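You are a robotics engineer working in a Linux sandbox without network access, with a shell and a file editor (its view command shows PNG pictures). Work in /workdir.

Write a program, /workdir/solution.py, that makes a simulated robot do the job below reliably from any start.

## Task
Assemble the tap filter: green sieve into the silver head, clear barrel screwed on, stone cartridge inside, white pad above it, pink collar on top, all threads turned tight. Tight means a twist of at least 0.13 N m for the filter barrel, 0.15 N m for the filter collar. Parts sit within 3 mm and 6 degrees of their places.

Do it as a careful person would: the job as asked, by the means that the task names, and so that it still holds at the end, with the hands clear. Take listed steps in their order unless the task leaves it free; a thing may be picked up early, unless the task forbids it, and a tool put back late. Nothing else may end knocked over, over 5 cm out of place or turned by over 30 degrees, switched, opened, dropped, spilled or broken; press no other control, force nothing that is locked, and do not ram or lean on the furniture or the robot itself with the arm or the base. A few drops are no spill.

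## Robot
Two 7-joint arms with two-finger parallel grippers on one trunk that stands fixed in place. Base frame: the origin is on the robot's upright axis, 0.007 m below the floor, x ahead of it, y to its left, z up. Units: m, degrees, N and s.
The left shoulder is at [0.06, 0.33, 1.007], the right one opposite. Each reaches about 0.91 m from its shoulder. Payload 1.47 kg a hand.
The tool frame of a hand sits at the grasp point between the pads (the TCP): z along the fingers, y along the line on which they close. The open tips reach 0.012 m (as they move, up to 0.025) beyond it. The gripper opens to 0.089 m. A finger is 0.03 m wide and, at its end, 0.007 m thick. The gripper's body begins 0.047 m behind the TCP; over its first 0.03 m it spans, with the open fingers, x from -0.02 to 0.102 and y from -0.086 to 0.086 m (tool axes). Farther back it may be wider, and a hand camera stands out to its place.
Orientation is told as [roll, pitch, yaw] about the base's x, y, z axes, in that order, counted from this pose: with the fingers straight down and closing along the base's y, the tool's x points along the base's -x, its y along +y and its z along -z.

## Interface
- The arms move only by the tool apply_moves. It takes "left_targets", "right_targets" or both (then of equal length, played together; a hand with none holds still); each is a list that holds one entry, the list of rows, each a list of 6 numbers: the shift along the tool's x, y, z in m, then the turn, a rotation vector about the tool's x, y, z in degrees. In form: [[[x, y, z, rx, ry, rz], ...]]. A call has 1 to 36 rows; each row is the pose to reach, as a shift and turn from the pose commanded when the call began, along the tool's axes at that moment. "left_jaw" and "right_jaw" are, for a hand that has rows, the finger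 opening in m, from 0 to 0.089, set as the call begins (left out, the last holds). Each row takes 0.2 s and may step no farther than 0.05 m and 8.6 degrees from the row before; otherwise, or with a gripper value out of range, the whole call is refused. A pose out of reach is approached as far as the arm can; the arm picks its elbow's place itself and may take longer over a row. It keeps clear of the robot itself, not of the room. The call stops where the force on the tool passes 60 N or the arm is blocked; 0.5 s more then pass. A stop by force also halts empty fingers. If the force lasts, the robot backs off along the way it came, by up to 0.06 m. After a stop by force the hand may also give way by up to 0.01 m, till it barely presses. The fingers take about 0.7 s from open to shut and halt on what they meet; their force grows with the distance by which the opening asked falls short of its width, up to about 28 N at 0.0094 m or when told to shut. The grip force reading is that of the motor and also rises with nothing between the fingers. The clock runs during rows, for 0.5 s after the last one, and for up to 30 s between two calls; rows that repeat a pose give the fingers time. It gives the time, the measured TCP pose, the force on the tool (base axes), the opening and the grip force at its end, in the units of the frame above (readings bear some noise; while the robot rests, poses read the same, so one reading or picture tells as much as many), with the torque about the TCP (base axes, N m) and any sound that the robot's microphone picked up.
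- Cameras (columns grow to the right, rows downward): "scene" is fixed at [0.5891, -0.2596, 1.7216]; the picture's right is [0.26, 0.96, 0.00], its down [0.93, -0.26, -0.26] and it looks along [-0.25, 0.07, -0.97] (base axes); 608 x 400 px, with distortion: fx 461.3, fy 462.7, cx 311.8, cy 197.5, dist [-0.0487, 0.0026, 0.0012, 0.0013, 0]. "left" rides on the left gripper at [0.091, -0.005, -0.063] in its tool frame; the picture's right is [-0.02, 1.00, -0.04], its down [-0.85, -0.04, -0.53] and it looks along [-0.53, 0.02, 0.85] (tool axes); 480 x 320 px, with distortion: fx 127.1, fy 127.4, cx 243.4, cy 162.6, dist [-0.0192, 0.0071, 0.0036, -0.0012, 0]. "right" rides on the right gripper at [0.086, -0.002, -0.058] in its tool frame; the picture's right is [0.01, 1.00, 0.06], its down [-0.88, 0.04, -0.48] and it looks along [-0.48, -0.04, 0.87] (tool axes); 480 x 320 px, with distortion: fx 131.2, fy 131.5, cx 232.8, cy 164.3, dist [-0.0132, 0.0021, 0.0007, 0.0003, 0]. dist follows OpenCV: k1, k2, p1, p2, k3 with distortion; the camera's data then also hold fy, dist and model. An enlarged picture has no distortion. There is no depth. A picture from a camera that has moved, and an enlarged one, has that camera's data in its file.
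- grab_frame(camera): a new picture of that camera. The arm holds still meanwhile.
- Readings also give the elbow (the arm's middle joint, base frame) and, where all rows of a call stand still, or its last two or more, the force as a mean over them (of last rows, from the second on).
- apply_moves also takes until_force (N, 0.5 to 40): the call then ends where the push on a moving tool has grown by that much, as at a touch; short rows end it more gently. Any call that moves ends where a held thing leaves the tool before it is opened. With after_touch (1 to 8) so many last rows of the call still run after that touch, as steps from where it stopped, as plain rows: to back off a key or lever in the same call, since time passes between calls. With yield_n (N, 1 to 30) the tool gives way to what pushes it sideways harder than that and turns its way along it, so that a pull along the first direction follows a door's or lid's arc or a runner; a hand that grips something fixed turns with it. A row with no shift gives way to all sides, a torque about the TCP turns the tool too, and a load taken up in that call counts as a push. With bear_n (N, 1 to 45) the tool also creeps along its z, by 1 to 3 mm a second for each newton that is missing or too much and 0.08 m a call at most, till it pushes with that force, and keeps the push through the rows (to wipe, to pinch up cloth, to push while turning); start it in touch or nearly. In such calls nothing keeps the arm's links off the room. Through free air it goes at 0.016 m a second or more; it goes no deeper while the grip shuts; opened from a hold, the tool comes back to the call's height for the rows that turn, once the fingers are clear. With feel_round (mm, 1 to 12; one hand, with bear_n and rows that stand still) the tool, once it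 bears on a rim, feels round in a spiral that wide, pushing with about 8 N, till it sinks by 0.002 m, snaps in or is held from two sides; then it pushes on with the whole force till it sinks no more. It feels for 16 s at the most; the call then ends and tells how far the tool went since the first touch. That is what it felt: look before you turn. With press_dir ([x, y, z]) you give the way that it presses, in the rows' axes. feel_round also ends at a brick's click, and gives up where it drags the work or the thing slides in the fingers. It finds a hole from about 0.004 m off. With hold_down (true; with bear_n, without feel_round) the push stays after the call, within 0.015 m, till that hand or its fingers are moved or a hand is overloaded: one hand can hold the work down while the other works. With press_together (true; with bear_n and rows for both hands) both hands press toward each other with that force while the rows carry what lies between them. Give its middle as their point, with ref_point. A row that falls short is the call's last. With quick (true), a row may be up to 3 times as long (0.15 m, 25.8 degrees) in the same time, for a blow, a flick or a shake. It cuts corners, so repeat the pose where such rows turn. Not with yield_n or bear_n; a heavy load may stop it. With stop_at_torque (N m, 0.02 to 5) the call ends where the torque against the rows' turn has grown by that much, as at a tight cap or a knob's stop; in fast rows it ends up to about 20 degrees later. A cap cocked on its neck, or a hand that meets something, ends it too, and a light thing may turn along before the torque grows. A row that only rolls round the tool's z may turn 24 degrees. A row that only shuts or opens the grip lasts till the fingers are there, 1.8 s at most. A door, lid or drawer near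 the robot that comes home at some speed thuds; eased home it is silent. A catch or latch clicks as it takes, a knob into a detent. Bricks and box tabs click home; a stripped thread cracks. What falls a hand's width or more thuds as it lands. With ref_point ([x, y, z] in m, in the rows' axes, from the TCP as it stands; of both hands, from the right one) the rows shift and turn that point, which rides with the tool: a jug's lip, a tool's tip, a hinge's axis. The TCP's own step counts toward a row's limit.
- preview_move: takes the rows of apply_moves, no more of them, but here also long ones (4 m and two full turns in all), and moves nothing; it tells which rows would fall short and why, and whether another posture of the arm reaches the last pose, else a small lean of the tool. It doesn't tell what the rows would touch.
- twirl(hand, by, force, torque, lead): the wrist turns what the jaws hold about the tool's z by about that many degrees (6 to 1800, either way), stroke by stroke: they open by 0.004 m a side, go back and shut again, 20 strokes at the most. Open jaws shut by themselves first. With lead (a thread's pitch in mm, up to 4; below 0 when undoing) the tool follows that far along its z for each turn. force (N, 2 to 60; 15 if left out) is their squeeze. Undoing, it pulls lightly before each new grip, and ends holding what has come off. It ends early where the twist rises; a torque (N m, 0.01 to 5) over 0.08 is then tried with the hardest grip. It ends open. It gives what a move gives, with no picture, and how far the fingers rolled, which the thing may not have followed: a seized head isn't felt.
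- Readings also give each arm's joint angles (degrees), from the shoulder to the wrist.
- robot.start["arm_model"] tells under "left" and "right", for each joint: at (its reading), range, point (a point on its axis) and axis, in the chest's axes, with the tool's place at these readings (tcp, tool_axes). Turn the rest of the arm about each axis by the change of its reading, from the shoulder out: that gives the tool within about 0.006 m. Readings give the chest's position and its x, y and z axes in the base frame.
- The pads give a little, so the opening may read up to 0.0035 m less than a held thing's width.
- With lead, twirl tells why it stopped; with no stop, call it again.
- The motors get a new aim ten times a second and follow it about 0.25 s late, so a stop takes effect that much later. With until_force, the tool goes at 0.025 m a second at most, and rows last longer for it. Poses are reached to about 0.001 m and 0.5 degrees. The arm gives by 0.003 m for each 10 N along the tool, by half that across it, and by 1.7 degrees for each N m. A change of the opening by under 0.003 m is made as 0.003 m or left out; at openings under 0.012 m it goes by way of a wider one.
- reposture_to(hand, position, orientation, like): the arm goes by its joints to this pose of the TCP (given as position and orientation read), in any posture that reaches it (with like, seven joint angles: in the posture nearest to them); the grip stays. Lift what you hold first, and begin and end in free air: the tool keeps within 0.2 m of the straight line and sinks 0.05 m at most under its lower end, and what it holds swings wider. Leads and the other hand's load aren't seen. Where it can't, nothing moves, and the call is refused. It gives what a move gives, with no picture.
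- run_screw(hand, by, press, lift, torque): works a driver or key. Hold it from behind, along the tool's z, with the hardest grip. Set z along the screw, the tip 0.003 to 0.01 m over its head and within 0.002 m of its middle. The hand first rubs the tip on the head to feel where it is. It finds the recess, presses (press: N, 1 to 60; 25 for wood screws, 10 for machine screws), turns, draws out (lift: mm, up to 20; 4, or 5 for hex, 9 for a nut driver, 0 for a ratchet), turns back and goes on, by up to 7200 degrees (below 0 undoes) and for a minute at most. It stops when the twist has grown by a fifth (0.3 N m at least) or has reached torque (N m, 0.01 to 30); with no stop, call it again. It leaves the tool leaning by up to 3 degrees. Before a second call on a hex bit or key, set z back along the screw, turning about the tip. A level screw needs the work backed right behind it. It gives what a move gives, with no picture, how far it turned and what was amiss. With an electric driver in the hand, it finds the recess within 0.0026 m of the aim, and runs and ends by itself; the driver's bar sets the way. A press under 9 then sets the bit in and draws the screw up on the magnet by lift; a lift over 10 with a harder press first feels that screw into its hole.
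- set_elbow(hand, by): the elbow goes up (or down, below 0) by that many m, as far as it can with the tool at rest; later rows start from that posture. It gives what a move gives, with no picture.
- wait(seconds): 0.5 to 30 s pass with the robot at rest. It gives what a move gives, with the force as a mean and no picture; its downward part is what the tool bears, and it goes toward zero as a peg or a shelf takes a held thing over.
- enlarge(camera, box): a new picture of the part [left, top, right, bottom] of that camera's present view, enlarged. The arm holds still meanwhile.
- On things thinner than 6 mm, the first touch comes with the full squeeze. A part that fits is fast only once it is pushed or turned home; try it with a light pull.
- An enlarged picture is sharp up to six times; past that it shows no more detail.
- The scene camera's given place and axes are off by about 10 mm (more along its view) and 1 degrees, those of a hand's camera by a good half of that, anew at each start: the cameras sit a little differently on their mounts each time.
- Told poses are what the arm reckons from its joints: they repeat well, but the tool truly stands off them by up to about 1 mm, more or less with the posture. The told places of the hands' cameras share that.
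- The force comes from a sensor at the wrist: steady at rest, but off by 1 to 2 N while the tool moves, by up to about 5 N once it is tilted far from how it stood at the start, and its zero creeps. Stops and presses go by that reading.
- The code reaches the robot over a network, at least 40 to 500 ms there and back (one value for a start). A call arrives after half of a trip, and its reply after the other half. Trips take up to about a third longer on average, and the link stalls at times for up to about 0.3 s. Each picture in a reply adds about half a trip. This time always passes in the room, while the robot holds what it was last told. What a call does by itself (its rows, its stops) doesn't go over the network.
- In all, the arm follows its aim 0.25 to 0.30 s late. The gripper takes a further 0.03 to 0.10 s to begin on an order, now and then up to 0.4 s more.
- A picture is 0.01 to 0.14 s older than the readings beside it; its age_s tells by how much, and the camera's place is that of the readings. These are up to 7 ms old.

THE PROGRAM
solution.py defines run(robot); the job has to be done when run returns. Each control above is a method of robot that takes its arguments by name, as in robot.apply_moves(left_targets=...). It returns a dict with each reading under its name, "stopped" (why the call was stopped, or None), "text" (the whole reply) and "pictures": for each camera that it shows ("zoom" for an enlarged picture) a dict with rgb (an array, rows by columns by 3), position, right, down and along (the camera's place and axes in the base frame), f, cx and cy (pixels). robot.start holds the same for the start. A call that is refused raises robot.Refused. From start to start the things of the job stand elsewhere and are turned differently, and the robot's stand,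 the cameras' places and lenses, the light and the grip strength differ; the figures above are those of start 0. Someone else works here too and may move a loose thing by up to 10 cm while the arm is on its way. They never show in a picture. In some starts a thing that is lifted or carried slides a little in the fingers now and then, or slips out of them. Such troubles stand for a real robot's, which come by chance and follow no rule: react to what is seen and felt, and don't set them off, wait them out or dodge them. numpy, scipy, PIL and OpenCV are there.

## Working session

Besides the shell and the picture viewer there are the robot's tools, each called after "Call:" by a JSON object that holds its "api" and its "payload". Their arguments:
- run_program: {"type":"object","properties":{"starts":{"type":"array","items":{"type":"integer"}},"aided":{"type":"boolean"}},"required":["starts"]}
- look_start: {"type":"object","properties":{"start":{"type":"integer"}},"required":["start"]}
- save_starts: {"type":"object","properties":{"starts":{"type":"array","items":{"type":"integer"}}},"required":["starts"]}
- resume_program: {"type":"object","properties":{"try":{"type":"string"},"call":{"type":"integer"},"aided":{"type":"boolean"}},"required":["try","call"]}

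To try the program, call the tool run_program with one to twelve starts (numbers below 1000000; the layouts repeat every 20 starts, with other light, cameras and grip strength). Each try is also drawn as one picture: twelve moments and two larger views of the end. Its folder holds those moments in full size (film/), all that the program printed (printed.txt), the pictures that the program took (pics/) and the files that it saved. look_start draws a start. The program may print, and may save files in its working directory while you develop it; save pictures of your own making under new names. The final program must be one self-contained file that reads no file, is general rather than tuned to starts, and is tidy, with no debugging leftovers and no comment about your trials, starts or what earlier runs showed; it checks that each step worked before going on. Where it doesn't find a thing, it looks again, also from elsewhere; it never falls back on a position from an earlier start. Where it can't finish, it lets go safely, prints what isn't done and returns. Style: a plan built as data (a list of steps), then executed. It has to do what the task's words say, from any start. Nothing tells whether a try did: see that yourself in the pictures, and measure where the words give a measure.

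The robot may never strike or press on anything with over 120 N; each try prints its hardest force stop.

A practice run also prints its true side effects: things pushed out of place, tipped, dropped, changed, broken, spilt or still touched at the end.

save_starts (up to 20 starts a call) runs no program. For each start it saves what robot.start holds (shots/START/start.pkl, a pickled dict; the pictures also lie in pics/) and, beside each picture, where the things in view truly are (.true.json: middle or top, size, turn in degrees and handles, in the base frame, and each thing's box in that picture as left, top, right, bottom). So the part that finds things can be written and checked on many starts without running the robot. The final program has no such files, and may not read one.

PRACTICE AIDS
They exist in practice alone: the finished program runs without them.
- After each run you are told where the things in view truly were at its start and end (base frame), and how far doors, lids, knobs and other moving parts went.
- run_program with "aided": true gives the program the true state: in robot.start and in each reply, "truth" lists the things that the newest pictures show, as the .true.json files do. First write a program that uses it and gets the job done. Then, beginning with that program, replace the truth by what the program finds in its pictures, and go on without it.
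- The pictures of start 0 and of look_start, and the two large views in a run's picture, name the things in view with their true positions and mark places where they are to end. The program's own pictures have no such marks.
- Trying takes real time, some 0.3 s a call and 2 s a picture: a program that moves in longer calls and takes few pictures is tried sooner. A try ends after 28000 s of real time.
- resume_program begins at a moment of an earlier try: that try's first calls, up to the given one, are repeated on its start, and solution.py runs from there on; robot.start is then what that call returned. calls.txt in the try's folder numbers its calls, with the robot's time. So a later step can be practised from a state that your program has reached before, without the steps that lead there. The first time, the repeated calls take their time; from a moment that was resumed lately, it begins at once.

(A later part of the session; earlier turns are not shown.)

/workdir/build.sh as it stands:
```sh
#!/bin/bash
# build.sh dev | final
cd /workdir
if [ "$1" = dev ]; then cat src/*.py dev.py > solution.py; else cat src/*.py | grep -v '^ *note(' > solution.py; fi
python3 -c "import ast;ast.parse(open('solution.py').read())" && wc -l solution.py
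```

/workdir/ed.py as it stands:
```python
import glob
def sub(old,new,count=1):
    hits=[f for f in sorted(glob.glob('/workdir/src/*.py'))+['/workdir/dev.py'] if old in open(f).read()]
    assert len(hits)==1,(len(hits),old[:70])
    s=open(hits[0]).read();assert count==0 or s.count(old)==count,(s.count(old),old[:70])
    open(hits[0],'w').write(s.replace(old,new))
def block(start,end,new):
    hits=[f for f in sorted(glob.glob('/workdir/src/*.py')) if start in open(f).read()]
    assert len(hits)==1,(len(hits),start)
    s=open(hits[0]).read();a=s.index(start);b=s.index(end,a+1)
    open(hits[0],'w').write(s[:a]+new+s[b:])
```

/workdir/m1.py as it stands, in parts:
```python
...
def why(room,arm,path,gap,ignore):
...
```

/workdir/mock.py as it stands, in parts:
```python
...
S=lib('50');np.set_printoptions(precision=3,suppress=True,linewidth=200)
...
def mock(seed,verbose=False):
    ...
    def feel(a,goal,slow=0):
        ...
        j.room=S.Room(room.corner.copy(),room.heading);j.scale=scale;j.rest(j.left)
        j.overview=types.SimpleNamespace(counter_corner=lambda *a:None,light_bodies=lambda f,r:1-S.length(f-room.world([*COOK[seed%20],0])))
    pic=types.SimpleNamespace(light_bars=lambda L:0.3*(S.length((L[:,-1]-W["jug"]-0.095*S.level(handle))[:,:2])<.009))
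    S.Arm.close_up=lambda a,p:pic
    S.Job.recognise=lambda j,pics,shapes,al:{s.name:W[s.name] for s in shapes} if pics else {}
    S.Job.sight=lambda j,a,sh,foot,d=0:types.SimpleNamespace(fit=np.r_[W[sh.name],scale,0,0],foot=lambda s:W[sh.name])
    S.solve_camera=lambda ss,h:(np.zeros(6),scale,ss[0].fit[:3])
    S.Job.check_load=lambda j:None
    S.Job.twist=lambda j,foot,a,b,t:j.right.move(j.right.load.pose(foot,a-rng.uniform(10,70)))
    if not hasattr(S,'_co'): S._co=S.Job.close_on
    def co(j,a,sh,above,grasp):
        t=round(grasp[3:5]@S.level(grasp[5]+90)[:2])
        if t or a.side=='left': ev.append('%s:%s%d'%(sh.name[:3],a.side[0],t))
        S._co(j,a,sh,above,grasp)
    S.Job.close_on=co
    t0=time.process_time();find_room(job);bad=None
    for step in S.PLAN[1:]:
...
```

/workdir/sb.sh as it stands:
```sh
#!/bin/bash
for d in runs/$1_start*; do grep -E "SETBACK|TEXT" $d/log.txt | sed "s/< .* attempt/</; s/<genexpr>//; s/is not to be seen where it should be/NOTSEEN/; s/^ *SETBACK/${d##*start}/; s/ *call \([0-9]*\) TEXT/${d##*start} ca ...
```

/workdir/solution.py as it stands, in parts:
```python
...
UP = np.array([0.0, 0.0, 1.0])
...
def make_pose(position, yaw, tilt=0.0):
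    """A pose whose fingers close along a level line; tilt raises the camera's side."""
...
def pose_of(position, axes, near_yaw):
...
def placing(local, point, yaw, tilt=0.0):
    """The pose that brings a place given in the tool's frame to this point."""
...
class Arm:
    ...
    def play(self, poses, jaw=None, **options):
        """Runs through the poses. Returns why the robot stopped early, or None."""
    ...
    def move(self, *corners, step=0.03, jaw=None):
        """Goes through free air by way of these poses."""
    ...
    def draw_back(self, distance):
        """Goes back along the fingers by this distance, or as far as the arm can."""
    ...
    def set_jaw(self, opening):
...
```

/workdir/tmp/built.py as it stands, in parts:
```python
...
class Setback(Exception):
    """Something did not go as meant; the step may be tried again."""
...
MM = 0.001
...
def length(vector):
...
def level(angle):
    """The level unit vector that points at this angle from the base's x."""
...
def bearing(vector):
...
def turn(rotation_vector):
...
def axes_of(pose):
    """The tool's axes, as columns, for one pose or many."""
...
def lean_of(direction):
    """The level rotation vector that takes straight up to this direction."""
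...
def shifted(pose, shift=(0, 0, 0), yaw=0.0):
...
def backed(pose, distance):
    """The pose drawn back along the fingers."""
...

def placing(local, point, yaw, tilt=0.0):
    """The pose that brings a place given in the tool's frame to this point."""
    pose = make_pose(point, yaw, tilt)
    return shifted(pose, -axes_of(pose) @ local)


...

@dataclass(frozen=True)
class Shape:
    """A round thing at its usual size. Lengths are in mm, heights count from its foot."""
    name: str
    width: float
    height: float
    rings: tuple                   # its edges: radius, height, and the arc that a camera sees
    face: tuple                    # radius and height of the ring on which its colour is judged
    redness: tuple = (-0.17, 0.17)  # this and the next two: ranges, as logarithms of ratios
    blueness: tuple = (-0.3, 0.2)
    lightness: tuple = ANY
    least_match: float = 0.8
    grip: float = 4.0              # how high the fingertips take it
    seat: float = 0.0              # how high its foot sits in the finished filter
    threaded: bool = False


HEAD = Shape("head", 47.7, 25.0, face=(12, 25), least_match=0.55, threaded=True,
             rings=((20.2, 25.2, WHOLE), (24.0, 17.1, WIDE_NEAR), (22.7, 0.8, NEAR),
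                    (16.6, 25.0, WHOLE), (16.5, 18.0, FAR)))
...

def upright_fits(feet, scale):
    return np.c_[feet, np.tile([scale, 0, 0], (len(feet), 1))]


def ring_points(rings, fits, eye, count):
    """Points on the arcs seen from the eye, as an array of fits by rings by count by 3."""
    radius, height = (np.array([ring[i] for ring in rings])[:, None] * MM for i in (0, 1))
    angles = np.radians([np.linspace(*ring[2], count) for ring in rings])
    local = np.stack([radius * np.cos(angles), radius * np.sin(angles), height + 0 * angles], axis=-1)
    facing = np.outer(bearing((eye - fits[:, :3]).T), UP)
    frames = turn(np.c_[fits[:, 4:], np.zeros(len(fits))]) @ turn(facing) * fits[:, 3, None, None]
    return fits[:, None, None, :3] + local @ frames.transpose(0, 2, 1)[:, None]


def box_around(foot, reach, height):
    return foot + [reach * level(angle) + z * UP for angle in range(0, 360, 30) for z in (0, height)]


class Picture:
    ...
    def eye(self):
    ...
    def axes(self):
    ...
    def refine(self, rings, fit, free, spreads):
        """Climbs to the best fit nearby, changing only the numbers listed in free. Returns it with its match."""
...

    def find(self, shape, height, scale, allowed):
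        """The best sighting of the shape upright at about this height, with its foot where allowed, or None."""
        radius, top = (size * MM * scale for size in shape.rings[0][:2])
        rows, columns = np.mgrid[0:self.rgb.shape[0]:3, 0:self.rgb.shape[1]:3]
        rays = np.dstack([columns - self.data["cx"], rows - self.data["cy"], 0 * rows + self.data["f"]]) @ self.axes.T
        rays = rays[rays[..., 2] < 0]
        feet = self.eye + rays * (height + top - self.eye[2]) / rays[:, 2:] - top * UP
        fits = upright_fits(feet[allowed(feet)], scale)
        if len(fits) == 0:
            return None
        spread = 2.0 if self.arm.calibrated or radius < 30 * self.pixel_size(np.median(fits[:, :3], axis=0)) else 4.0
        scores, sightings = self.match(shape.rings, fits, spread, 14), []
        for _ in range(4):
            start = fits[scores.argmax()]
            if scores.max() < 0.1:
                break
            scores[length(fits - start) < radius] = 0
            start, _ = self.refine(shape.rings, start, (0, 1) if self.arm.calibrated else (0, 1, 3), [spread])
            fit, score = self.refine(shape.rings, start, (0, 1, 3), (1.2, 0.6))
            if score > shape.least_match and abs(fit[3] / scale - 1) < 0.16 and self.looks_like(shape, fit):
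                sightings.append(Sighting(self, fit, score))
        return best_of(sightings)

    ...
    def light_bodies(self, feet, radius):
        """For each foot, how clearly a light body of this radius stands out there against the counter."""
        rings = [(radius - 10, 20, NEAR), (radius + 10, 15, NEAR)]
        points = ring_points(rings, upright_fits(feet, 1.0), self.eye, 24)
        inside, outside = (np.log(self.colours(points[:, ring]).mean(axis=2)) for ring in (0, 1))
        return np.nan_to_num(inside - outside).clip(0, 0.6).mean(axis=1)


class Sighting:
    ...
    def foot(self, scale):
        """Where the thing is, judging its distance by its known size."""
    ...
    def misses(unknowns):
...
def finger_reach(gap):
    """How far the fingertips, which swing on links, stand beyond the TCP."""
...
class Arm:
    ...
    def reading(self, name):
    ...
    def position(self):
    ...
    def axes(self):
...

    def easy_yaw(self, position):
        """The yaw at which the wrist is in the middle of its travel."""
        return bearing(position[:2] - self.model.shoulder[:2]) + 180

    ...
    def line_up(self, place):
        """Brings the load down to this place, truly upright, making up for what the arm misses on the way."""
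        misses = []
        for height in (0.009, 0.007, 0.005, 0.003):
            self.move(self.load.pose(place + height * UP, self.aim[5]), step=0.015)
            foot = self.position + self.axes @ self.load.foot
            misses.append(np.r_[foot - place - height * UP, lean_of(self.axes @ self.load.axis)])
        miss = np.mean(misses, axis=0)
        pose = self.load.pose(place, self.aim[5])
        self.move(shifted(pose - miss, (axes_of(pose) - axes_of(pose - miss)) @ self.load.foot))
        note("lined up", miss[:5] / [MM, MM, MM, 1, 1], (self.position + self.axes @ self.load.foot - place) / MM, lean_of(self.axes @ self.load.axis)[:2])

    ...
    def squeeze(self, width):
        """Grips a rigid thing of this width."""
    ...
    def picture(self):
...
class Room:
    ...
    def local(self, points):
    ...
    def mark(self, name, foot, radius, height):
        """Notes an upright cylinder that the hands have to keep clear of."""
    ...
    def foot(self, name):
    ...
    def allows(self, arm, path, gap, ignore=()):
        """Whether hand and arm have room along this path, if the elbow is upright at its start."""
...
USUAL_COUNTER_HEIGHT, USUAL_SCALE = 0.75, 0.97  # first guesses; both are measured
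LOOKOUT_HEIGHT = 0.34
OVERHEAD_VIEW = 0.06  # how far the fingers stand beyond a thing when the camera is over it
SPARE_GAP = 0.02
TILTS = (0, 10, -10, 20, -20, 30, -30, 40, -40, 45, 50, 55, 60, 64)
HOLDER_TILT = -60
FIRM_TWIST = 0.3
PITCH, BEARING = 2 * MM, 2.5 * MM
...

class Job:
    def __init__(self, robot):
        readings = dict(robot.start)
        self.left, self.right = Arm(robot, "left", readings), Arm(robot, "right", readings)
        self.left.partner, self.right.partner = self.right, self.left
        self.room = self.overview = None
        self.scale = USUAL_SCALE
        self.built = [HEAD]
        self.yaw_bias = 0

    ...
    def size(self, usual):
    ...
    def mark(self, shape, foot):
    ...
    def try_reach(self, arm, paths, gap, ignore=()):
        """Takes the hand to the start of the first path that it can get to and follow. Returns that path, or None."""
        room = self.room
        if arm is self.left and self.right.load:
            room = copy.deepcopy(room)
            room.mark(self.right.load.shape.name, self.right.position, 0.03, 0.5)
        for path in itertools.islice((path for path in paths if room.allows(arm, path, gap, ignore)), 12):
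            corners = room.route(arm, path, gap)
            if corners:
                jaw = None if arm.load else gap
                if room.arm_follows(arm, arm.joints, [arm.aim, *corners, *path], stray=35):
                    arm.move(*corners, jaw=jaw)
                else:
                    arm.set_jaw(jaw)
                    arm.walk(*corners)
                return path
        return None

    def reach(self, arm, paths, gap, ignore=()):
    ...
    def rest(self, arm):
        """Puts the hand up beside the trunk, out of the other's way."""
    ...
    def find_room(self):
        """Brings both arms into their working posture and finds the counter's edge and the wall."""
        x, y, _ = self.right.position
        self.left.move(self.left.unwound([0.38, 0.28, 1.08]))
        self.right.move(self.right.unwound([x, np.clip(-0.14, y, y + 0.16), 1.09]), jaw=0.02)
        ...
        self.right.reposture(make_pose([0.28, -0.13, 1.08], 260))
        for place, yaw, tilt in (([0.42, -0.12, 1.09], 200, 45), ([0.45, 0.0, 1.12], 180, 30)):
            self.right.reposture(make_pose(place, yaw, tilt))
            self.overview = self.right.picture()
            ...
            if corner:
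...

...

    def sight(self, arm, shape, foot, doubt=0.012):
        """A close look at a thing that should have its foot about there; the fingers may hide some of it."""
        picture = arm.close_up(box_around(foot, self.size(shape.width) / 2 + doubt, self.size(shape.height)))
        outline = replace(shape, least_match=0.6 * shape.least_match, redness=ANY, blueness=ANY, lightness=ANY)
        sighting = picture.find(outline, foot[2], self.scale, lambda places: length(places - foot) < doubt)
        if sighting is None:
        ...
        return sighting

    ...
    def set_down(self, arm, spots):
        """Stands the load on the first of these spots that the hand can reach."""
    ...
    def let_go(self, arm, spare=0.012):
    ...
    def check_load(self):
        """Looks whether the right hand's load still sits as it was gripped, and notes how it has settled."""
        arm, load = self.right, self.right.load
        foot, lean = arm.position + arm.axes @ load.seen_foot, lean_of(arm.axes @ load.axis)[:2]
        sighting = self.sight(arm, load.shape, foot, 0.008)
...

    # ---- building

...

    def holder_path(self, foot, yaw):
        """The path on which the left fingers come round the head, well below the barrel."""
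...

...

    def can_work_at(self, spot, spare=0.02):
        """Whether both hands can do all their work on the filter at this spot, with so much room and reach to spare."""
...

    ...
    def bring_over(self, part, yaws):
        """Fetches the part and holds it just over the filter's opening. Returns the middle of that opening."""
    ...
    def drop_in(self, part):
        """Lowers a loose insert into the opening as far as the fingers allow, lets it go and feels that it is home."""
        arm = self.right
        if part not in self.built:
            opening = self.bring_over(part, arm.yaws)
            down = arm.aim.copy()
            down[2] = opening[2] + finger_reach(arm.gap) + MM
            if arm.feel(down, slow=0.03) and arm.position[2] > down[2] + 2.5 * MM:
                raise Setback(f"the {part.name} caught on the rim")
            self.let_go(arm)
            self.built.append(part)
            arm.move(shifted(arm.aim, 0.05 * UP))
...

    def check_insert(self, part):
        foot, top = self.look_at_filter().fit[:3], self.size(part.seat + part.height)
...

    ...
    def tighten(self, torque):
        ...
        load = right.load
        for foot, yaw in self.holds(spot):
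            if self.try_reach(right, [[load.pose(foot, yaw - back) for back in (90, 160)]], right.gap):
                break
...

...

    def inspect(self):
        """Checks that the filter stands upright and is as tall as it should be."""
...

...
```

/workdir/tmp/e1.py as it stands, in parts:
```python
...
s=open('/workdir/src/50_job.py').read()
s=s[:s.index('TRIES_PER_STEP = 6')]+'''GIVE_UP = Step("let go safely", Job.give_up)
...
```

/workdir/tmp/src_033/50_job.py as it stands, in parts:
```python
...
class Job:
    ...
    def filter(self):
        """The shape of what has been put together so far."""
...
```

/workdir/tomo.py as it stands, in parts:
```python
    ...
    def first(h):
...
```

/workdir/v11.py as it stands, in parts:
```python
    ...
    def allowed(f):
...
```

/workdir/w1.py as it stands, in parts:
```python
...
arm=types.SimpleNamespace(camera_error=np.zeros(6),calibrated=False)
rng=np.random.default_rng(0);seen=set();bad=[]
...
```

```bash
cd /workdir && grep -E "^(press|tight|plain)" runs/008_start10/printed.txt | sed -E 's/ t [0-9.]+ \[[^]]*\]//; s/ gap.*//' ; echo; grep -E "^(tight|turn)" runs/006_start10/printed.txt | sed -E 's/ t [0-9.]+ \[[^]]*\]//; s/ gap.*//' | tail -10; grep -h -B1 -A0 "slipped out\|has slid" runs/0{26,33,39,40,41}_start*/log.txt | grep SETBACK | sed -E 's/.*zoom [0-9]+ //; s/ <.*//' | sort | uniq -c; grep -c "" /dev/null; grep -l "slipped out\|has slid" runs/0{26,33,39,40,41}_start*/printed.txt | xargs grep -H "slipped out\|has slid" | sed 's/runs.//; s/.printed.txt:Setback while trying to//'
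```

```text
press [0.2, -0.1, -89.9] F [-4.3, 3.5, 11.1] M [0.24, 0.12, 0.05]
tight [0.5, -0.1, -95.7] F [-2.2, 1.6, 9.5] M [0.11, 0.07, 0.07]
tight [0.5, -0.2, -101.8] F [-3.7, 0.9, 10.9] M [0.15, 0.07, 0.09]
tight [0.5, -0.1, -107.8] F [-3.3, 1.0, 10.8] M [0.15, 0.06, 0.07]
tight [0.6, -0.2, -113.8] F [-2.4, 0.9, 8.9] M [0.06, 0.05, 0.09]
press [0.6, -0.1, -113.8] F [-7.6, 5.9, 21.1] M [0.22, 0.19, 0.08]
tight [0.5, -0.2, -119.8] F [-6.2, 3.3, 19.6] M [0.2, 0.12, 0.19]
tight [0.8, -0.1, -125.9] F [-4.3, 2.0, 18.7] M [0.13, 0.12, 0.14]
tight [0.8, 0.0, -131.9] F [-4.4, 1.3, 20.7] M [0.05, 0.1, 0.12]
tight [1.2, 0.0, -137.9] F [-2.1, -0.3, 19.5] M [-0.04, 0.17, 0.15]
press [1.1, 0.0, -137.9] F [-6.9, 4.4, 30.1] M [0.08, 0.28, 0.13]
tight [1.3, 0.1, -143.8] F [-5.5, 2.6, 30.2] M [0.11, 0.2, 0.25]
tight [1.5, 0.2, -149.7] F [-3.4, 0.2, 29.0] M [-0.08, 0.34, 0.16]
tight [1.8, 0.3, -155.8] F [-2.2, -1.9, 28.9] M [-0.12, 0.38, 0.14]
tight [2.1, 0.3, -161.9] F [-0.2, -4.2, 27.6] M [-0.15, 0.37, 0.15]
plain [2.0, 0.6, -167.8] F [-1.0, -5.3, 28.9] M [-0.15, 0.37, 0.17]
plain [1.9, 0.7, -173.7] F [0.9, -8.2, 27.7] M [-0.18, 0.3, 0.2]
plain [2.0, 1.2, -179.9] F [1.7, -9.1, 27.2] M [-0.17, 0.34, 0.2]
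plain [1.9, 1.4, 174.2] F [0.9, -11.0, 26.9] M [-0.17, 0.29, 0.23]

turn [-0.4, -1.1, 50.8] F [1.6, 1.8, 16.7] M [-0.01, 0.12, 0.0]
turn [0.4, 1.1, -141.9] F [-0.2, 0.0, 0.0] M [0.01, -0.05, 0.0]
tight [0.1, 2.1, -148.0] F [-2.1, -2.7, 27.1] M [0.03, 0.1, 0.01]
tight [0.1, 2.1, -154.2] F [-1.9, -1.4, 30.6] M [0.09, 0.17, -0.1]
tight [0.0, 2.1, -160.0] F [-0.8, -1.4, 30.6] M [-0.32, -0.2, -0.04]
tight [0.0, 2.1, -165.9] F [0.4, -3.0, 31.3] M [-0.05, -0.04, -0.11]
tight [-0.1, 2.1, -172.1] F [-0.5, -2.0, 32.3] M [-0.71, 0.01, 0.04]
tight [-0.1, 2.1, -178.0] F [-0.3, -3.0, 31.8] M [0.11, -0.03, -0.03]
tight [-0.1, 2.1, 176.1] F [1.2, 0.0, 31.3] M [-0.58, 0.18, 0.05]
tight [-0.3, 2.1, 170.2] F [2.2, -0.4, 30.5] M [-0.72, -0.05, 0.11]
      4 the barrel has slid in the fingers
      1 the cartridge has slid in the fingers
      2 the cartridge slipped out of the fingers
      1 the collar slipped out of the fingers
      2 the head has slid in the fingers
      3 the head slipped out of the fingers
      1 the pad has slid in the fingers
      3 the sieve has slid in the fingers
0
026_start61 screw the barrel on: the barrel has slid in the fingers
026_start62 lay the pad on the cartridge: the pad has slid in the fingers
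026_start64 put the cartridge into the barrel: the cartridge has slid in the fingers
026_start64 put the cartridge into the barrel: the cartridge slipped out of the fingers
026_start66 screw the barrel on: the barrel has slid in the fingers
026_start66 turn the barrel tight: the head slipped out of the fingers
026_start71 turn the barrel tight: the head has slid in the fingers
033_start77 put the sieve into the head: the sieve has slid in the fingers
033_start78 put the sieve into the head: the sieve has slid in the fingers
033_start78 put the sieve into the head: the sieve has slid in the fingers
033_start79 screw the barrel on: the barrel has slid in the fingers
039_start73 put the cartridge into the barrel: the cartridge slipped out of the fingers
039_start73 screw the collar on: the collar slipped out of the fingers
039_start76 turn the barrel tight: the head has slid in the fingers
040_start89 stand the head where there is room: the head slipped out of the fingers
041_start94 screw the barrel on: the barrel has slid in the fingers
041_start98 turn the barrel tight: the head slipped out of the fingers
```

```bash
cd /workdir && grep -A4 "turn the barrel tight" runs/041_start90/log.txt | cut -c1-120; cat > exp/drop.py <<'E'

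def note(*a): pass
def run(robot):
    R=dict(robot.start);T={}
    def truth():
        r=robot.grab_frame(camera='right')
        for t in r['truth']: T[t['name'].split()[-1]]=t
    class A(Arm):
        def __init__(s): s.robot,s.side,s.readings,s.load=robot,'right',R,None;s.aim=pose_of(s.position,s.axes,200)
    a=A();truth();h=np.array(T['head']['centre']);z0=T['head']['foot_top_z'][0]
    for height,tilt in ((0.02,0),(0.03,0),(0.03,20),(0.03,20),(0.035,-20),(0.045,15),(0.045,0),(0.06,10),(0.06,0),(0.1,0)):
        h=np.array(T['head']['centre']);foot=np.r_[h[:2],z0]
        a.move(make_pose(foot+0.12*UP,200),jaw=0.07);a.move(make_pose(foot+0.072*UP,200));a.set_jaw(0.034)
        a.move(placing(np.array([0,0,0.072]),foot+height*UP,200,tilt))
        a.play([a.aim]*5,jaw=0.089);a.draw_back(0.06);truth()
        h2=np.array(T['head']['centre'])
        print(height,tilt,'moved',((h2-h)*1e3).round(),'tilt',T['head']['tilt'],'sieve',((np.array(T['sieve']['centre'])-h2)*1e3).round(),T['sieve']['tilt'])
        if T['head']['tilt']>20: break
E
cat src/[1234]*.py exp/drop.py > solution.py
```

```text
## call 133 t=224 cpu=10 turn the barrel tight
   pick head right call 135 uv [0.2 0.5] yaw-easy 0 tilt 0 [ 39  13 -10 115   3  52  -2]
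   overhead [0.29 0.01 0.  ]
   pre [-0.67 -0.05  0.  ] 1.001
   load head lean [-0.11  0.01] told [ 0.12 -0.08] 3d [-0.51  0.07  0.01] upright [-0.49 -0.03] 1.000
```

Call:
{"api": "resume_program", "payload": {"try": "041_start90", "call": 135, "aided": true}}

```text
start 90: the program ran to its end; ended at 288 s after 50 calls; force stops 0; side effects: none; picture: runs/042_start90/film.png
truly, at the start (base frame, m): filter head middle [0.503, -0.077, 0.768], turned 68.0 degrees; filter sieve middle [0.475, -0.338, 0.766], turned -8.0 degrees; stone cartridge middle [0.472, -0.216, 0.772], turned -42.0 degrees; filter pad middle [0.335, -0.409, 0.761], turned 69.0 degrees; filter barrel middle [0.427, -0.037, 0.782], turned -16.0 degrees; filter collar middle [0.543, -0.258, 0.768], turned -50.0 degrees; measuring jug middle [0.662, -0.283, 0.828], turned -145.0 degrees; kitchen scale tare button middle [0.594, 0.066, 0.775], slid to -0.0 (shut 0.0, open 0.002); kitchen scale middle [0.66, 0.144, 0.765], turned -73.0 degrees; rice cooker heat dial middle [0.764, -0.392, 0.807], turned to 210.0 degrees (shut 210.0, open 0.0); dial middle [0.704, -0.122, 0.803], turned to 0.0 degrees (shut 0.0, open 355.0); kitchen timer middle [0.704, -0.122, 0.773], turned -122.0 degrees; rice cooker lid middle [0.891, -0.404, 0.967], turned -95.0 degrees; top drawer middle [0.529, 0.148, 0.625], slid to 0.0 (shut 0.0, open 0.38); rice cooker middle [0.891, -0.404, 0.849], turned -95.0 degrees
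truly, at the end (base frame, m): filter head middle [0.501, -0.118, 0.778], turned 144.0 degrees; filter sieve middle [0.5, -0.12, 0.778], turned 144.0 degrees; stone cartridge middle [0.472, -0.216, 0.772], turned -42.0 degrees; filter pad middle [0.335, -0.409, 0.761], turned 69.0 degrees; filter barrel middle [0.483, -0.142, 0.778], turned 144.0 degrees; filter collar middle [0.543, -0.258, 0.768], turned -50.0 degrees; kitchen scale tare button middle [0.594, 0.066, 0.775], slid to -0.0 (shut 0.0, open 0.002); dial middle [0.704, -0.122, 0.803], turned to 0.0 degrees (shut 0.0, open 355.0); kitchen timer middle [0.704, -0.122, 0.773], turned -122.0 degrees; measuring jug middle [0.662, -0.283, 0.828], turned -145.0 degrees; kitchen scale middle [0.66, 0.144, 0.765], turned -73.0 degrees; top drawer middle [0.529, 0.148, 0.625], slid to 0.0 (shut 0.0, open 0.38); rice cooker heat dial middle [0.764, -0.392, 0.807], turned to 210.0 degrees (shut 210.0, open 0.0)
truly, parts that move: kitchen scale tare button slides from 0 (shut) to 2 (open) mm: -0 at the start, -0 to -0 on the way, -0 at the end; rice cooker heat dial turns from 210 (shut) to 0 (open) degrees: 210 at the start, 210 to 210 on the way, 210 at the end; dial turns from 0 (shut) to 355 (open) degrees: 0 at the start, 0 to 0 on the way, 0 at the end; top drawer slides from 0 (shut) to 380 (open) mm: 0 at the start, 0 to 0 on the way, 0 at the end; food cupboard door turns from 0 (shut) to 88 (open) degrees: 0 at the start, 0 to 0 on the way, 0 at the end; middle drawer slides from 0 (shut) to 380 (open) mm: 32.9 at the start, 32.9 to 32.9 on the way, 32.9 at the end
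0.02 0 moved [ 0. -3.  0.] tilt 0 sieve [0. 0. 1.] 0
0.03 0 moved [1. 2. 0.] tilt 0 sieve [0. 0. 1.] 0
0.03 20 moved [10. -3.  0.] tilt 0 sieve [1. 1. 1.] 0
0.03 20 moved [10. 11.  0.] tilt 0 sieve [1. 0. 1.] 0
0.035 -20 moved [-7. -6.  0.] tilt 0 sieve [-1.  0.  1.] 0
0.045 15 moved [2. 0. 0.] tilt 0 sieve [-1.  0.  1.] 0
0.045 0 moved [-20. -41.  10.] tilt 90 sieve [-1. -2.  0.] 90
```

```bash
cd /workdir && python3 - <<'E'
from ed import *
sub('''def placing(local, point''','''def swung(pose, pivot, rotation_vector):
    rotation = turn(rotation_vector)
    return pose_of(pivot + rotation @ (pose[:3] - pivot), rotation @ axes_of(pose), pose[5])


def placing(local, point''')
sub('''def upright_fits(feet, scale):
    return np.c_[feet, np.tile([scale, 0, 0], (len(feet), 1))]
''','''def fits_at(feet, scale, axis=UP):
    return np.c_[feet, np.tile([scale, *lean_of(axis)[:2]], (len(feet), 1))]
''')
sub('''    facing = np.outer(bearing((eye - fits[:, :3]).T), UP)
    frames = turn(np.c_[fits[:, 4:], np.zeros(len(fits))]) @ turn(facing) * fits[:, 3, None, None]
''','''    leans = turn(np.c_[fits[:, 4:], np.zeros(len(fits))])
    facing = np.outer(bearing(np.einsum("nij,ni->jn", leans, eye - fits[:, :3])), UP)
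    frames = leans @ turn(facing) * fits[:, 3, None, None]
''')
sub('''def box_around(foot, reach, height):
    return foot + [reach * level(angle) + z * UP for angle in range(0, 360, 30) for z in (0, height)]
''','''def box_around(foot, reach, height, axis=UP):
    upright = [reach * level(angle) + z * UP for angle in range(0, 360, 30) for z in (0, height)]
    return foot + upright @ turn(lean_of(axis)).T
''')
sub('''    def find(self, shape, height, scale, allowed):
        """The best sighting of the shape upright at about this height, with its foot where allowed, or None."""
''','''    def find(self, shape, height, scale, allowed, axis=UP):
        """The best sighting of the shape with its foot at about this height and where allowed, or None."""
''')
sub('''        feet = self.eye + rays * (height + top - self.eye[2]) / rays[:, 2:] - top * UP
        fits = upright_fits(feet[allowed(feet)], scale)
''','''        feet = self.eye + rays * (height + top * axis[2] - self.eye[2]) / rays[:, 2:] - top * axis
        fits = fits_at(feet[allowed(feet)], scale, axis)
''')
sub("upright_fits(feet, 1.0)","fits_at(feet, 1.0)")
sub("def sight(self, arm, shape, foot, doubt=0.012):","def sight(self, arm, shape, foot, doubt=0.012, axis=UP):")
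sub("/ 2 + doubt, self.size(shape.height)))","/ 2 + doubt, self.size(shape.height), axis))")
sub("lambda places: length(places - foot) < doubt)","lambda places: length(places - foot) < doubt, axis)")
block('        foot, lean = arm.position + arm.axes @ load.seen_foot','    # ---- building','''        foot, axis = arm.position + arm.axes @ load.seen_foot, arm.axes @ load.axis
        sighting = self.sight(arm, load.shape, foot, 0.008, axis)
        start = fits_at([sighting.foot(load.scale)], load.scale, axis)[0]
        fit, _ = sighting.picture.refine(load.shape.rings, start, (0, 1, 2, 4, 5), (2.0, 0.6))
        along_pads, between_pads, _ = (sighting.fit[:3] - foot) @ arm.axes
        note("load", load.shape.name, "lean", fit[4:], "told", start[4:], "3d", (fit[:3] - foot) @ arm.axes / MM, "upright", np.r_[along_pads, between_pads] / MM, sighting.fit[3] / load.scale)
        most_lean, most_shift = (3.5, 2.5 * MM) if load.shape.threaded else (8, 3.5 * MM)
        if length(fit[4:] - start[4:]) > most_lean or abs(along_pads) > most_shift:
            raise Setback(f"the {load.shape.name} has slid in the fingers")
        load.foot[1] = arm.jaw_middle = load.seen_foot[1] + between_pads
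        if load.shape.threaded:
            load.foot[2] += np.clip(foot[2] - fit[2], 0, 2 * max(along_pads, 0))

''')
block('    def holder_path(self, foot, yaw):','    def can_work_at(','''    def holder_path(self, hold):
        """The path on which the left fingers come round the head, well below the barrel."""
        corner = [-0.015, 0, finger_reach(self.size(HEAD.width))]
        pose = hold.leaning(placing(corner, hold.foot + 0.004 * UP + 0.011 * level(hold.yaw), hold.yaw, HOLDER_TILT))
        return [backed(pose, 0.09), pose]

    def holds(self, spot):
        """The ways in which both hands can hold the filter over this spot, the lowest first."""
        for (height, lean), yaw in itertools.product(HOLD_HEIGHTS_AND_LEANS, HOLDER_YAWS):
            hold = Hold(spot + height * UP, yaw, lean)
            turning = [hold.leaning(make_pose(hold.foot + 0.08 * UP, end)) for end in hold.stroke]
            if (self.room.allows(self.left, self.holder_path(hold), 0.075, [HEAD.name])
                    and self.room.allows(self.right, turning, 0.06, [HEAD.name])):
                yield hold

''')
sub("HOLDER_TILT = -60\n","""HOLDER_TILT, HOLDER_YAWS = -60, (280, 265, 295, 250)
HOLD_HEIGHTS_AND_LEANS = ((0.025, 25), (0.035, 25), (0.045, 25), (0.05, 15), (0.07, 20), (0.1, 0), (0.125, 0), (0.15, 0))
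""")
sub('''class Job:
    def __init__''','''@dataclass(frozen=True)
class Hold:
    """Where both hands hold the filter. It leans away from the left hand, whose camera then clears the counter."""
    foot: np.ndarray
    yaw: float  # of the left hand
    lean: float

    @property
    def stroke(self):
        """The right hand's yaws at the start and at the end of a stroke."""
        return self.yaw - 90, self.yaw - 160

    def leaning(self, pose):
        return swung(pose, self.foot, self.lean * level(self.yaw + 90))


class Job:
    def __init__''')
block('        for foot, yaw in self.holds(spot):\n            if self.try_reach','    def inspect(self):','''        for hold in self.holds(spot):
            if self.try_reach(right, [[hold.leaning(load.pose(hold.foot, end)) for end in hold.stroke]], right.gap):
                break
        else:
            raise Setback("there is no room to hold the filter with both hands")
        note("hold", hold.foot[2] - spot[2], hold.lean, hold.yaw)
        self.reach(left, [self.holder_path(hold)], 0.075, [HEAD.name])
        self.check_load()
        hold = replace(hold, foot=right.position + right.axes @ load.foot)
        away, grip = self.holder_path(hold)
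        if left.feel(grip):
            raise Setback("the left fingers met something on their way to the head")
        self.twist(hold, torque)
        left.move(away)
        self.rest(left)
        self.set_down(right, [spot])

    def twist(self, hold, torque):
        """Turns against the left hand's hold, stroke by stroke, until the thread bears well over the torque."""
        right, left, load = self.right, self.left, self.right.load
        (first, last), strokes_over_torque = hold.stroke, 0

        def pose(yaw):
            return hold.leaning(load.pose(hold.foot, yaw))

        def resistance():
            return -right.reading("torque") @ right.axes[:, 2]
        for _ in range(24):
            zero = resistance()
            left.squeeze(self.size(HEAD.width))
            note("held", zero, right.reading("force"), right.reading("torque"), left.gap)
            right.play([pose(yaw) for yaw in np.arange(first, last, -2.5)], stop_at_torque=0.06)
            while resistance() - zero < FIRM_TWIST and right.aim[5] > last:
                right.play([pose(right.aim[5] - 1.5)])
                note("twist", first - right.aim[5], resistance() - zero)
            borne = resistance()
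            left.set_jaw(0.075)
            borne -= resistance()
            note("released", borne, resistance())
            strokes_over_torque += borne > 1.25 * torque
            if borne > 1.6 * torque or strokes_over_torque == 2:
                return
            right.move(pose(first))
        raise Setback("the thread does not get tight")

''')
sub('''        for place, yaw, tilt in (([0.42, -0.12, 1.09], 200, 45), ([0.45, 0.0, 1.12], 180, 30)):
''','''        for place, yaw, tilt in OVERVIEWS:
''')
sub('''LOOKOUT_HEIGHT = 0.34
''','''OVERVIEWS = (([0.42, -0.12, 1.09], 200, 45), ([0.42, -0.12, 1.12], 170, 40),  # place, yaw and tilt
             ([0.45, 0.0, 1.12], 180, 30), ([0.4, -0.14, 1.12], 150, 35))
LOOKOUT_HEIGHT = 0.34
''')
E
python3 - <<'E'
s=open('/workdir/mock.py').read()
s=s.replace("S.Job.twist=lambda j,foot,a,b,t:j.right.move(j.right.load.pose(foot,a-rng.uniform(10,70)))","S.Job.twist=lambda j,h,t:(ev.append('h%.0f'%((h.foot[2]-room.corner[2])*1e3)),j.right.move(h.leaning(j.right.load.pose(h.foot,h.stroke[0]-rng.uniform(10,70)))))")
open('/workdir/mock.py','w').write(s)
E
python3 mock.py 0 20 v | sed -E 's/ (hea|sie|bar|car|pad|col):[rl]-?[0-9]+//g; s/hops [0-9]+//' | tr '\n' '|'; cat w1.py
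```

```text
0 ok 3s  work[0.17 0.29] h25 h25|1 ok 10s  work[0.13 0.25] h25 h25|2 ok 6s  work[0.14 0.33] h25 h25|3 ok 2s  work[0.18 0.63] h35 h35|4 ok 1s  work[0.18 0.35] h25 h25|5 ok 6s  work[0.12 0.43] h45 h45|6 ok 6s  work[0.19 0.43] h35 h35|7 ok 2s  work[0.24 0.49] h35 h35|8 ok 4s  work[0.21 0.31] h100 SB[turn the barrel tight: the left hand finds no free way]x1 h100|9 ok 2s  work[0.11 0.27] h25 h25|10 ok 1s  work[0.2 0.5] h35 h35|11 ok 1s  work[0.17 0.3 ] h25 h25|12 ok 1s  work[0.19 0.49] h35 h35|13 ok 5s  work[0.1  0.31] h25 h25|14 ok 2s  work[0.13 0.22] h50 h50|15 ok 2s  work[0.09 0.27] h25 h25|16 ok 3s  work[0.08 0.33] h25 h25|17 ok 3s  work[0.1  0.28] h25 h25|18 ok 4s  work[0.19 0.32] h25 h25|19 ok 2s  work[0.15 0.39] h25 h25|failed 0 of 20|from data import *
import sys
S=lib();np.set_printoptions(precision=3,suppress=True,linewidth=200)
arm=types.SimpleNamespace(camera_error=np.zeros(6),calibrated=False)
rng=np.random.default_rng(0);seen=set();bad=[]
for d in sorted(glob.glob('runs/0[2-9][0-9]_start*')+glob.glob('runs/1*_start*')):
    s=int(d.split('start')[1]);fs=[f for f in sorted(glob.glob(d+'/pics/*_right.png')) if '/000_' not in f]
    if int(d[5:8])<23 or s in seen or not fs or not glob.glob(d+'/log.txt'): continue
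    seen.add(s);p=S.Picture(arm,loadpic(fs[0]));r=room_of(S,s,.75);out=[]
    for k in range(4):
        arm.camera_error=rng.normal(0,1,6)*[.003,.003,.004,.3,.3,.3]*(k>0)
        c=p.counter_corner(.75+rng.normal(0,.005)*(k>0),np.arange(-35.,55.))
        out.append([9,9,9] if c is None else np.r_[r.local(c[0])[:2],(c[1]-r.heading)/100])
    out=np.array(out)
    if np.abs(out).max()>0.04 or np.ptp(out,axis=0).max()>0.025: print(s,out.round(2).tolist());bad.append(fs[0])
print(len(seen),bad)
if bad: mont(bad,'tmp/m.png',2,720)
```

```bash
cd /workdir && cat > m10.py <<'E'
from mock import *
exec(open('m1.py').read().split('last=[]')[0].split('tr=S.Job.try_reach')[1])
S.TRIES_PER_STEP=1
job,W,*_=mock(int(sys.argv[1]));spot=W['head'];job.right.load=None
print({k:job.room.local(np.r_[v[:2],0])[:2].round(2).tolist() for k,v in job.room.posts.items()},spot)
for h,l in S.HOLD_HEIGHTS_AND_LEANS[:6]:
    o=[]
    for y in (325,310,295,280,265,250):
        H=S.Hold(spot+h*S.UP,y,l)
        o.append('%d:%s/%s'%(y,why(job.room,job.left,job.holder_path(H),.075,['head']),why(job.room,job.right,[H.leaning(S.make_pose(H.foot+.08*S.UP,e)) for e in H.stroke],.06,['head'])))
    print(h,l,*o)
E
python3 m10.py 8; python3 m5.py 8
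```

```text
{'timer': [0.38, 0.49], 'jug': [0.41, 0.36], 'collar': [0.21, 0.16], 'cartridge': [0.19, 0.43], 'pad': [0.06, 0.16], 'handle 280': [0.44, 0.28], 'spout 280': [0.39, 0.42], 'handle 285': [0.45, 0.28], 'spout 285': [0.39, 0.42], 'handle 290': [0.45, 0.29], 'spout 290': [0.38, 0.41]} [ 0.571 -0.359  0.749]
0.025 25 325:track/hand 310:lim7/route 295:route/route 280:track/route 265:hand/route 250:hand/route
0.035 25 325:track/hand 310:lim7/route 295:route/route 280:track/route 265:hand/route 250:hand/route
0.045 25 325:track/hand 310:lim7/route 295:route/route 280:track/route 265:hand/route 250:noik/route
0.05 15 325:route/route 310:track/route 295:route/route 280:route/route 265:hand/route 250:hand/route
0.07 20 325:route/route 310:lim7/route 295:route/route 280:route/route 265:track/route 250:noik/route
0.1 0 325:route/route 310:track/route 295:route/route 280:route/route 265:hand/route 250:hand/route
8 FAIL 5s hops 28 work[0.18 0.34] SB[turn the barrel tight: the left hand finds no free way]x1
   left from [  0.272   0.542   1.089   0.      0.    225.   ] [-19. -37. -18. 128. -10.  88.  12.] to [  0.543  -0.3     0.857 -31.721 -14.792 295.   ] [ 52.  53.   0.  70.  19.  24. 152.] {'lim7': 70, 'noik': 14, 'hand': 42, 'lim4': 1} [ 62.  -6.   0. 117.   2.  45. 155.]
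```

```bash
cd /workdir && python3 - <<'E'
from ed import *
sub('''            if self.try_reach(right, [[hold.leaning(load.pose(hold.foot, end)) for end in hold.stroke]], right.gap):
                break
''','''            if (self.try_reach(right, [[hold.leaning(load.pose(hold.foot, end)) for end in hold.stroke]], right.gap)
                    and self.try_reach(left, [self.holder_path(hold)], 0.075, [HEAD.name])):
                break
''')
sub('''        self.reach(left, [self.holder_path(hold)], 0.075, [HEAD.name])
''','')
sub("room.mark(self.right.load.shape.name, self.right.position, 0.03, 0.5)","room.mark(self.right.load.shape.name, self.right.load_foot, 0.03, 0.5)")
sub("foot=right.position + right.axes @ load.foot)","foot=right.load_foot)")
sub('''            foot = self.position + self.axes @ self.load.foot
            misses.append(np.r_[foot - place''','''            misses.append(np.r_[self.load_foot - place''')
sub('''    def easy_yaw(self, position):''','''    @property
    def load_foot(self):
        return self.position + self.axes @ self.load.foot

    def easy_yaw(self, position):''')
sub("(280, 265, 295, 250)","(275, 265, 285, 250, 295, 235)")
E
python3 mock.py 0 20 v | sed -E 's/ (hea|sie|bar|car|pad|col):[rl]-?[0-9]+//g; s/hops [0-9]+//' | grep -vE "h[23]5 h[23]5$"| tr '\n' '|';timeout 500 python3 mock.py 40 120 v | sed -E 's/ (hea|sie|bar|car|pad|col):[rl]-?[0-9]+//g; s/hops [0-9]+//' | grep -vE "\] h[23]5 h[23]5$"| tr '\n' '|'
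```

```text
5 ok 6s  work[0.12 0.43] h45 h45|8 ok 11s  work[0.18 0.33] h50 h50|14 ok 2s  work[0.13 0.22] h50 h50|failed 0 of 20|40 ok 2s  work[0.22 0.17] h100 h100|45 ok 4s  work[0.17 0.43] h45 h45|55 ok 2s  work[0.15 0.43] h45 h45|59 ok 1s  work[0.15 0.44] h45 h35|60 ok 3s  work[0.13 0.23] h45 h35|62 ok 4s  work[0.18 0.35] h50 h50|65 ok 6s  work[0.11 0.51] h45 h45|66 ok 4s  work[0.22 0.21] h50 h50|73 ok 3s  work[0.13 0.22] h50 h50|77 ok 2s  work[0.14 0.34] h45 h25|78 ok 3s  work[0.14 0.22] h50 h50|85 ok 3s  work[0.12 0.21] h100 h100|86 ok 4s  work[0.17 0.23] h50 h50|89 ok 4s  work[0.2  0.43] h70 h70|92 ok 2s  work[0.2  0.34] h50 h50|95 ok 1s  work[0.07 0.49] h45 h45|101 ok 11s  work[0.13 0.23] h45 h45|103 ok 3s  work[0.2  0.21] h50 h50|105 ok 8s  work[0.09 0.42] h45 h45|108 ok 4s  work[0.19 0.29] h100 h100|110 ok 2s  work[0.23 0.18] h100 h100|111 ok 2s  work[0.14 0.52] h45 h45|113 ok 4s  work[0.2  0.27] h45 h25|115 ok 2s  work[0.09 0.45] h45 h45|116 ok 12s  work[0.04 0.2 ] h50 h50|failed 0 of 80|
```

```bash
cd /workdir && python3 - <<'E'
from ed import *
sub('''            opening = self.bring_over(part, arm.yaws)
            down = arm.aim.copy()
            down[2] = opening[2] + finger_reach(arm.gap) + MM
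            if arm.feel(down, slow=0.03) and arm.position[2] > down[2] + 2.5 * MM:
                raise Setback(f"the {part.name} caught on the rim")
            self.let_go(arm)
''','''            self.lower_into(self.bring_over(part, arm.yaws))
            self.let_go(arm)
''')
sub('''    def check_insert(self, part):''','''    def lower_into(self, opening):
        """Lowers the load until the fingertips are at the rim. Where it catches, it steps away from that side."""
        arm, above = self.right, self.right.aim
        depth = opening[2] + finger_reach(arm.gap) + MM
        for _ in range(4):
            free = arm.reading("torque")
            if not arm.feel(shifted(above, (depth - above[2]) * UP), slow=0.03) or arm.position[2] < depth + 2.5 * MM:
                return
            side = level(bearing(np.cross(UP, arm.reading("torque") - free)))
            note("RIM", arm.load.shape.name, arm.reading("torque") - free, arm.reading("force"), (arm.load_foot - opening) / MM, side)
            above = shifted(above, -0.7 * MM * side)
            arm.move(above)
        raise Setback(f"the {arm.load.shape.name} catches on the rim")

    def check_insert(self, part):''')
sub('"""Lowers a loose insert into the opening as far as the fingers allow, lets it go and feels that it is home."""','"""Lowers a loose insert into the opening, lets it go and feels that it is home."""')
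E
sed -i 's/"SETBACK|TEXT"/"SETBACK|TEXT|RIM"/' sb.sh; ./build.sh dev
```

```text
1548 solution.py
```

Call:
{"api": "run_program", "payload": {"starts": [92,96,98,99]}}

```text
start 92: the program ran to its end; ended at 575 s after 304 calls; force stops 0; side effects: none; picture: runs/043_start92/film.png
truly, at the start (base frame, m): filter head middle [0.574, -0.226, 0.759], turned 112.0 degrees; filter sieve middle [0.407, -0.504, 0.756], turned 52.0 degrees; stone cartridge middle [0.561, -0.349, 0.763], turned 154.0 degrees; filter pad middle [0.492, -0.544, 0.752], turned -24.0 degrees; filter barrel middle [0.444, -0.424, 0.773], turned -114.0 degrees; filter collar middle [0.469, -0.347, 0.759], turned -129.0 degrees; measuring jug middle [0.684, -0.476, 0.819], turned -129.0 degrees
truly, at the end (base frame, m): filter head middle [0.575, -0.225, 0.759], turned -90.0 degrees; filter sieve middle [0.575, -0.226, 0.76], turned -150.0 degrees; stone cartridge middle [0.575, -0.226, 0.786], turned 112.0 degrees; filter pad middle [0.575, -0.226, 0.808], turned -78.0 degrees; filter barrel middle [0.575, -0.225, 0.789], turned -28.0 degrees; filter collar middle [0.575, -0.225, 0.818], turned 146.0 degrees
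truly, parts that move: kitchen scale tare button slides from 0 (shut) to 2 (open) mm: -0 at the start, -0 to -0 on the way, -0 at the end; dial turns from 0 (shut) to 355 (open) degrees: 0 at the start, 0 to 0 on the way, 0 at the end; top drawer slides from 0 (shut) to 380 (open) mm: 64.8 at the start, 64.8 to 64.8 on the way, 64.8 at the end; food cupboard door turns from 0 (shut) to 88 (open) degrees: 0 at the start, 0 to 0 on the way, 0 at the end; rice cooker heat dial turns from 210 (shut) to 0 (open) degrees: 210 at the start, 210 to 210 on the way, 210 at the end
The tap filter is assembled.

start 96: the program ran to its end; ended at 336 s after 196 calls; force stops 0; side effects: none; picture: runs/043_start96/film.png
truly, at the start (base frame, m): filter head middle [0.632, -0.051, 0.756], turned 129.0 degrees; filter sieve middle [0.7, -0.156, 0.754], turned -91.0 degrees; stone cartridge middle [0.721, -0.335, 0.76], turned -161.0 degrees; filter pad middle [0.674, -0.268, 0.749], turned -158.0 degrees; filter barrel middle [0.723, -0.042, 0.771], turned 50.0 degrees; filter collar middle [0.614, -0.217, 0.756], turned 89.0 degrees
truly, at the end (base frame, m): filter head middle [0.633, -0.05, 0.756], turned -6.0 degrees; filter sieve middle [0.633, -0.051, 0.758], turned 133.0 degrees; stone cartridge middle [0.721, -0.335, 0.76], turned -161.0 degrees; filter pad middle [0.674, -0.268, 0.749], turned -158.0 degrees; filter barrel middle [0.633, -0.05, 0.788], turned -152.0 degrees; filter collar middle [0.614, -0.217, 0.756], turned 89.0 degrees
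truly, parts that move: kitchen scale tare button slides from 0 (shut) to 2 (open) mm: -0 at the start, -0 to -0 on the way, -0 at the end; dial turns from 0 (shut) to 355 (open) degrees: 0 at the start, 0 to 0 on the way, 0 at the end; top drawer slides from 0 (shut) to 380 (open) mm: 0 at the start, 0 to 0 on the way, 0 at the end; food cupboard door turns from 0 (shut) to 88 (open) degrees: 13.6 at the start, 13.6 to 13.6 on the way, 13.6 at the end; middle drawer slides from 0 (shut) to 380 (open) mm: 0 at the start, 0 to 0 on the way, 0 at the end; rice cooker heat dial turns from 210 (shut) to 0 (open) degrees: 210 at the start, 210 to 210 on the way, 210 at the end
Setback while trying to put the cartridge into the barrel: the cartridge is not to be seen where it should be
Setback while trying to put the cartridge into the barrel: the cartridge is not to be seen where it should be
Setback while trying to put the cartridge into the barrel: the cartridge is not to be seen where it should be
Not done: put the cartridge into the barrel; lay the pad on the cartridge; screw the collar on; turn the collar tight; check the collar's seat; take the hands away

start 98: the program ran to its end; ended at 492 s after 310 calls; force stops 0; side effects: none; picture: runs/043_start98/film.png
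truly, at the start (base frame, m): filter head middle [0.688, -0.073, 0.77], turned -30.0 degrees; filter sieve middle [0.59, 0.136, 0.768], turned -119.0 degrees; stone cartridge middle [0.683, -0.237, 0.774], turned 58.0 degrees; filter pad middle [0.786, -0.198, 0.763], turned -70.0 degrees; filter barrel middle [0.585, -0.032, 0.785], turned -44.0 degrees; filter collar middle [0.647, -0.14, 0.771], turned 6.0 degrees
truly, at the end (base frame, m): filter head middle [0.639, -0.019, 0.77], turned 56.0 degrees; filter sieve middle [0.639, -0.02, 0.772], turned -12.0 degrees; stone cartridge middle [0.589, 0.052, 0.774], turned 97.0 degrees; filter pad middle [0.786, -0.198, 0.763], turned -70.0 degrees; filter barrel middle [0.639, -0.019, 0.801], turned -68.0 degrees; filter collar middle [0.647, -0.14, 0.771], turned 6.0 degrees
truly, parts that move: kitchen scale tare button slides from 0 (shut) to 2 (open) mm: -0 at the start, -0 to -0 on the way, -0 at the end; dial turns from 0 (shut) to 355 (open) degrees: 0 at the start, 0 to 0 on the way, 0 at the end; top drawer slides from 0 (shut) to 380 (open) mm: 49.9 at the start, 49.9 to 49.9 on the way, 49.9 at the end; middle drawer slides from 0 (shut) to 380 (open) mm: 0 at the start, 0 to 0 on the way, 0 at the end; food cupboard door turns from 0 (shut) to 88 (open) degrees: 15.6 at the start, 15.6 to 15.6 on the way, 15.6 at the end; rice cooker heat dial turns from 210 (shut) to 0 (open) degrees: 210 at the start, 210 to 210 on the way, 210 at the end
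Setback while trying to stand the head where there is room: the head slipped out of the fingers
Setback while trying to put the cartridge into the barrel: the cartridge slipped out of the fingers
Setback while trying to put the cartridge into the barrel: the head is not to be seen where it should be
Setback while trying to put the cartridge into the barrel: the cartridge slipped out of the fingers
Not done: put the cartridge into the barrel; lay the pad on the cartridge; screw the collar on; turn the collar tight; check the collar's seat; take the hands away

start 99: the program ran to its end; ended at 926 s after 583 calls; force stops 0; side effects: none; picture: runs/043_start99/film.png
truly, at the start (base frame, m): filter head middle [0.55, -0.269, 0.763], turned 1.0 degrees; filter sieve middle [0.485, -0.369, 0.761], turned -173.0 degrees; stone cartridge middle [0.641, -0.421, 0.767], turned 49.0 degrees; filter pad middle [0.439, -0.342, 0.757], turned -97.0 degrees; filter barrel middle [0.629, -0.241, 0.778], turned -55.0 degrees; filter collar middle [0.463, -0.581, 0.764], turned -44.0 degrees; kitchen scale tare button middle [0.732, -0.038, 0.77], slid to -0.0 (shut 0.0, open 0.002); dial middle [0.723, -0.253, 0.799], turned to 0.0 degrees (shut 0.0, open 355.0); kitchen timer middle [0.723, -0.253, 0.768], turned -124.0 degrees
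truly, at the end (base frame, m): filter head middle [0.546, -0.303, 0.763], turned -76.0 degrees; filter sieve middle [0.546, -0.304, 0.765], turned 113.0 degrees; stone cartridge middle [0.546, -0.304, 0.792], turned 63.0 degrees; filter pad middle [0.547, -0.304, 0.814], turned -77.0 degrees; filter barrel middle [0.546, -0.303, 0.794], turned -18.0 degrees; filter collar middle [0.546, -0.303, 0.824], turned 112.0 degrees
truly, parts that move: kitchen scale tare button slides from 0 (shut) to 2 (open) mm: -0 at the start, -0 to -0 on the way, -0 at the end; dial turns from 0 (shut) to 355 (open) degrees: 0 at the start, 0 to 0 on the way, 0 at the end; food cupboard door turns from 0 (shut) to 88 (open) degrees: 0 at the start, 0 to 0 on the way, 0 at the end; rice cooker heat dial turns from 210 (shut) to 0 (open) degrees: 210 at the start, 210 to 210 on the way, 210 at the end; top drawer slides from 0 (shut) to 380 (open) mm: 0 at the start, 0 to 0 on the way, 0 at the end; middle drawer slides from 0 (shut) to 380 (open) mm: 0 at the start, 0 to 0 on the way, 0 at the end
Setback while trying to put the sieve into the head: the sieve has slid in the fingers
Setback while trying to put the sieve into the head: the head is not to be seen where it should be
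The tap filter is assembled.
```

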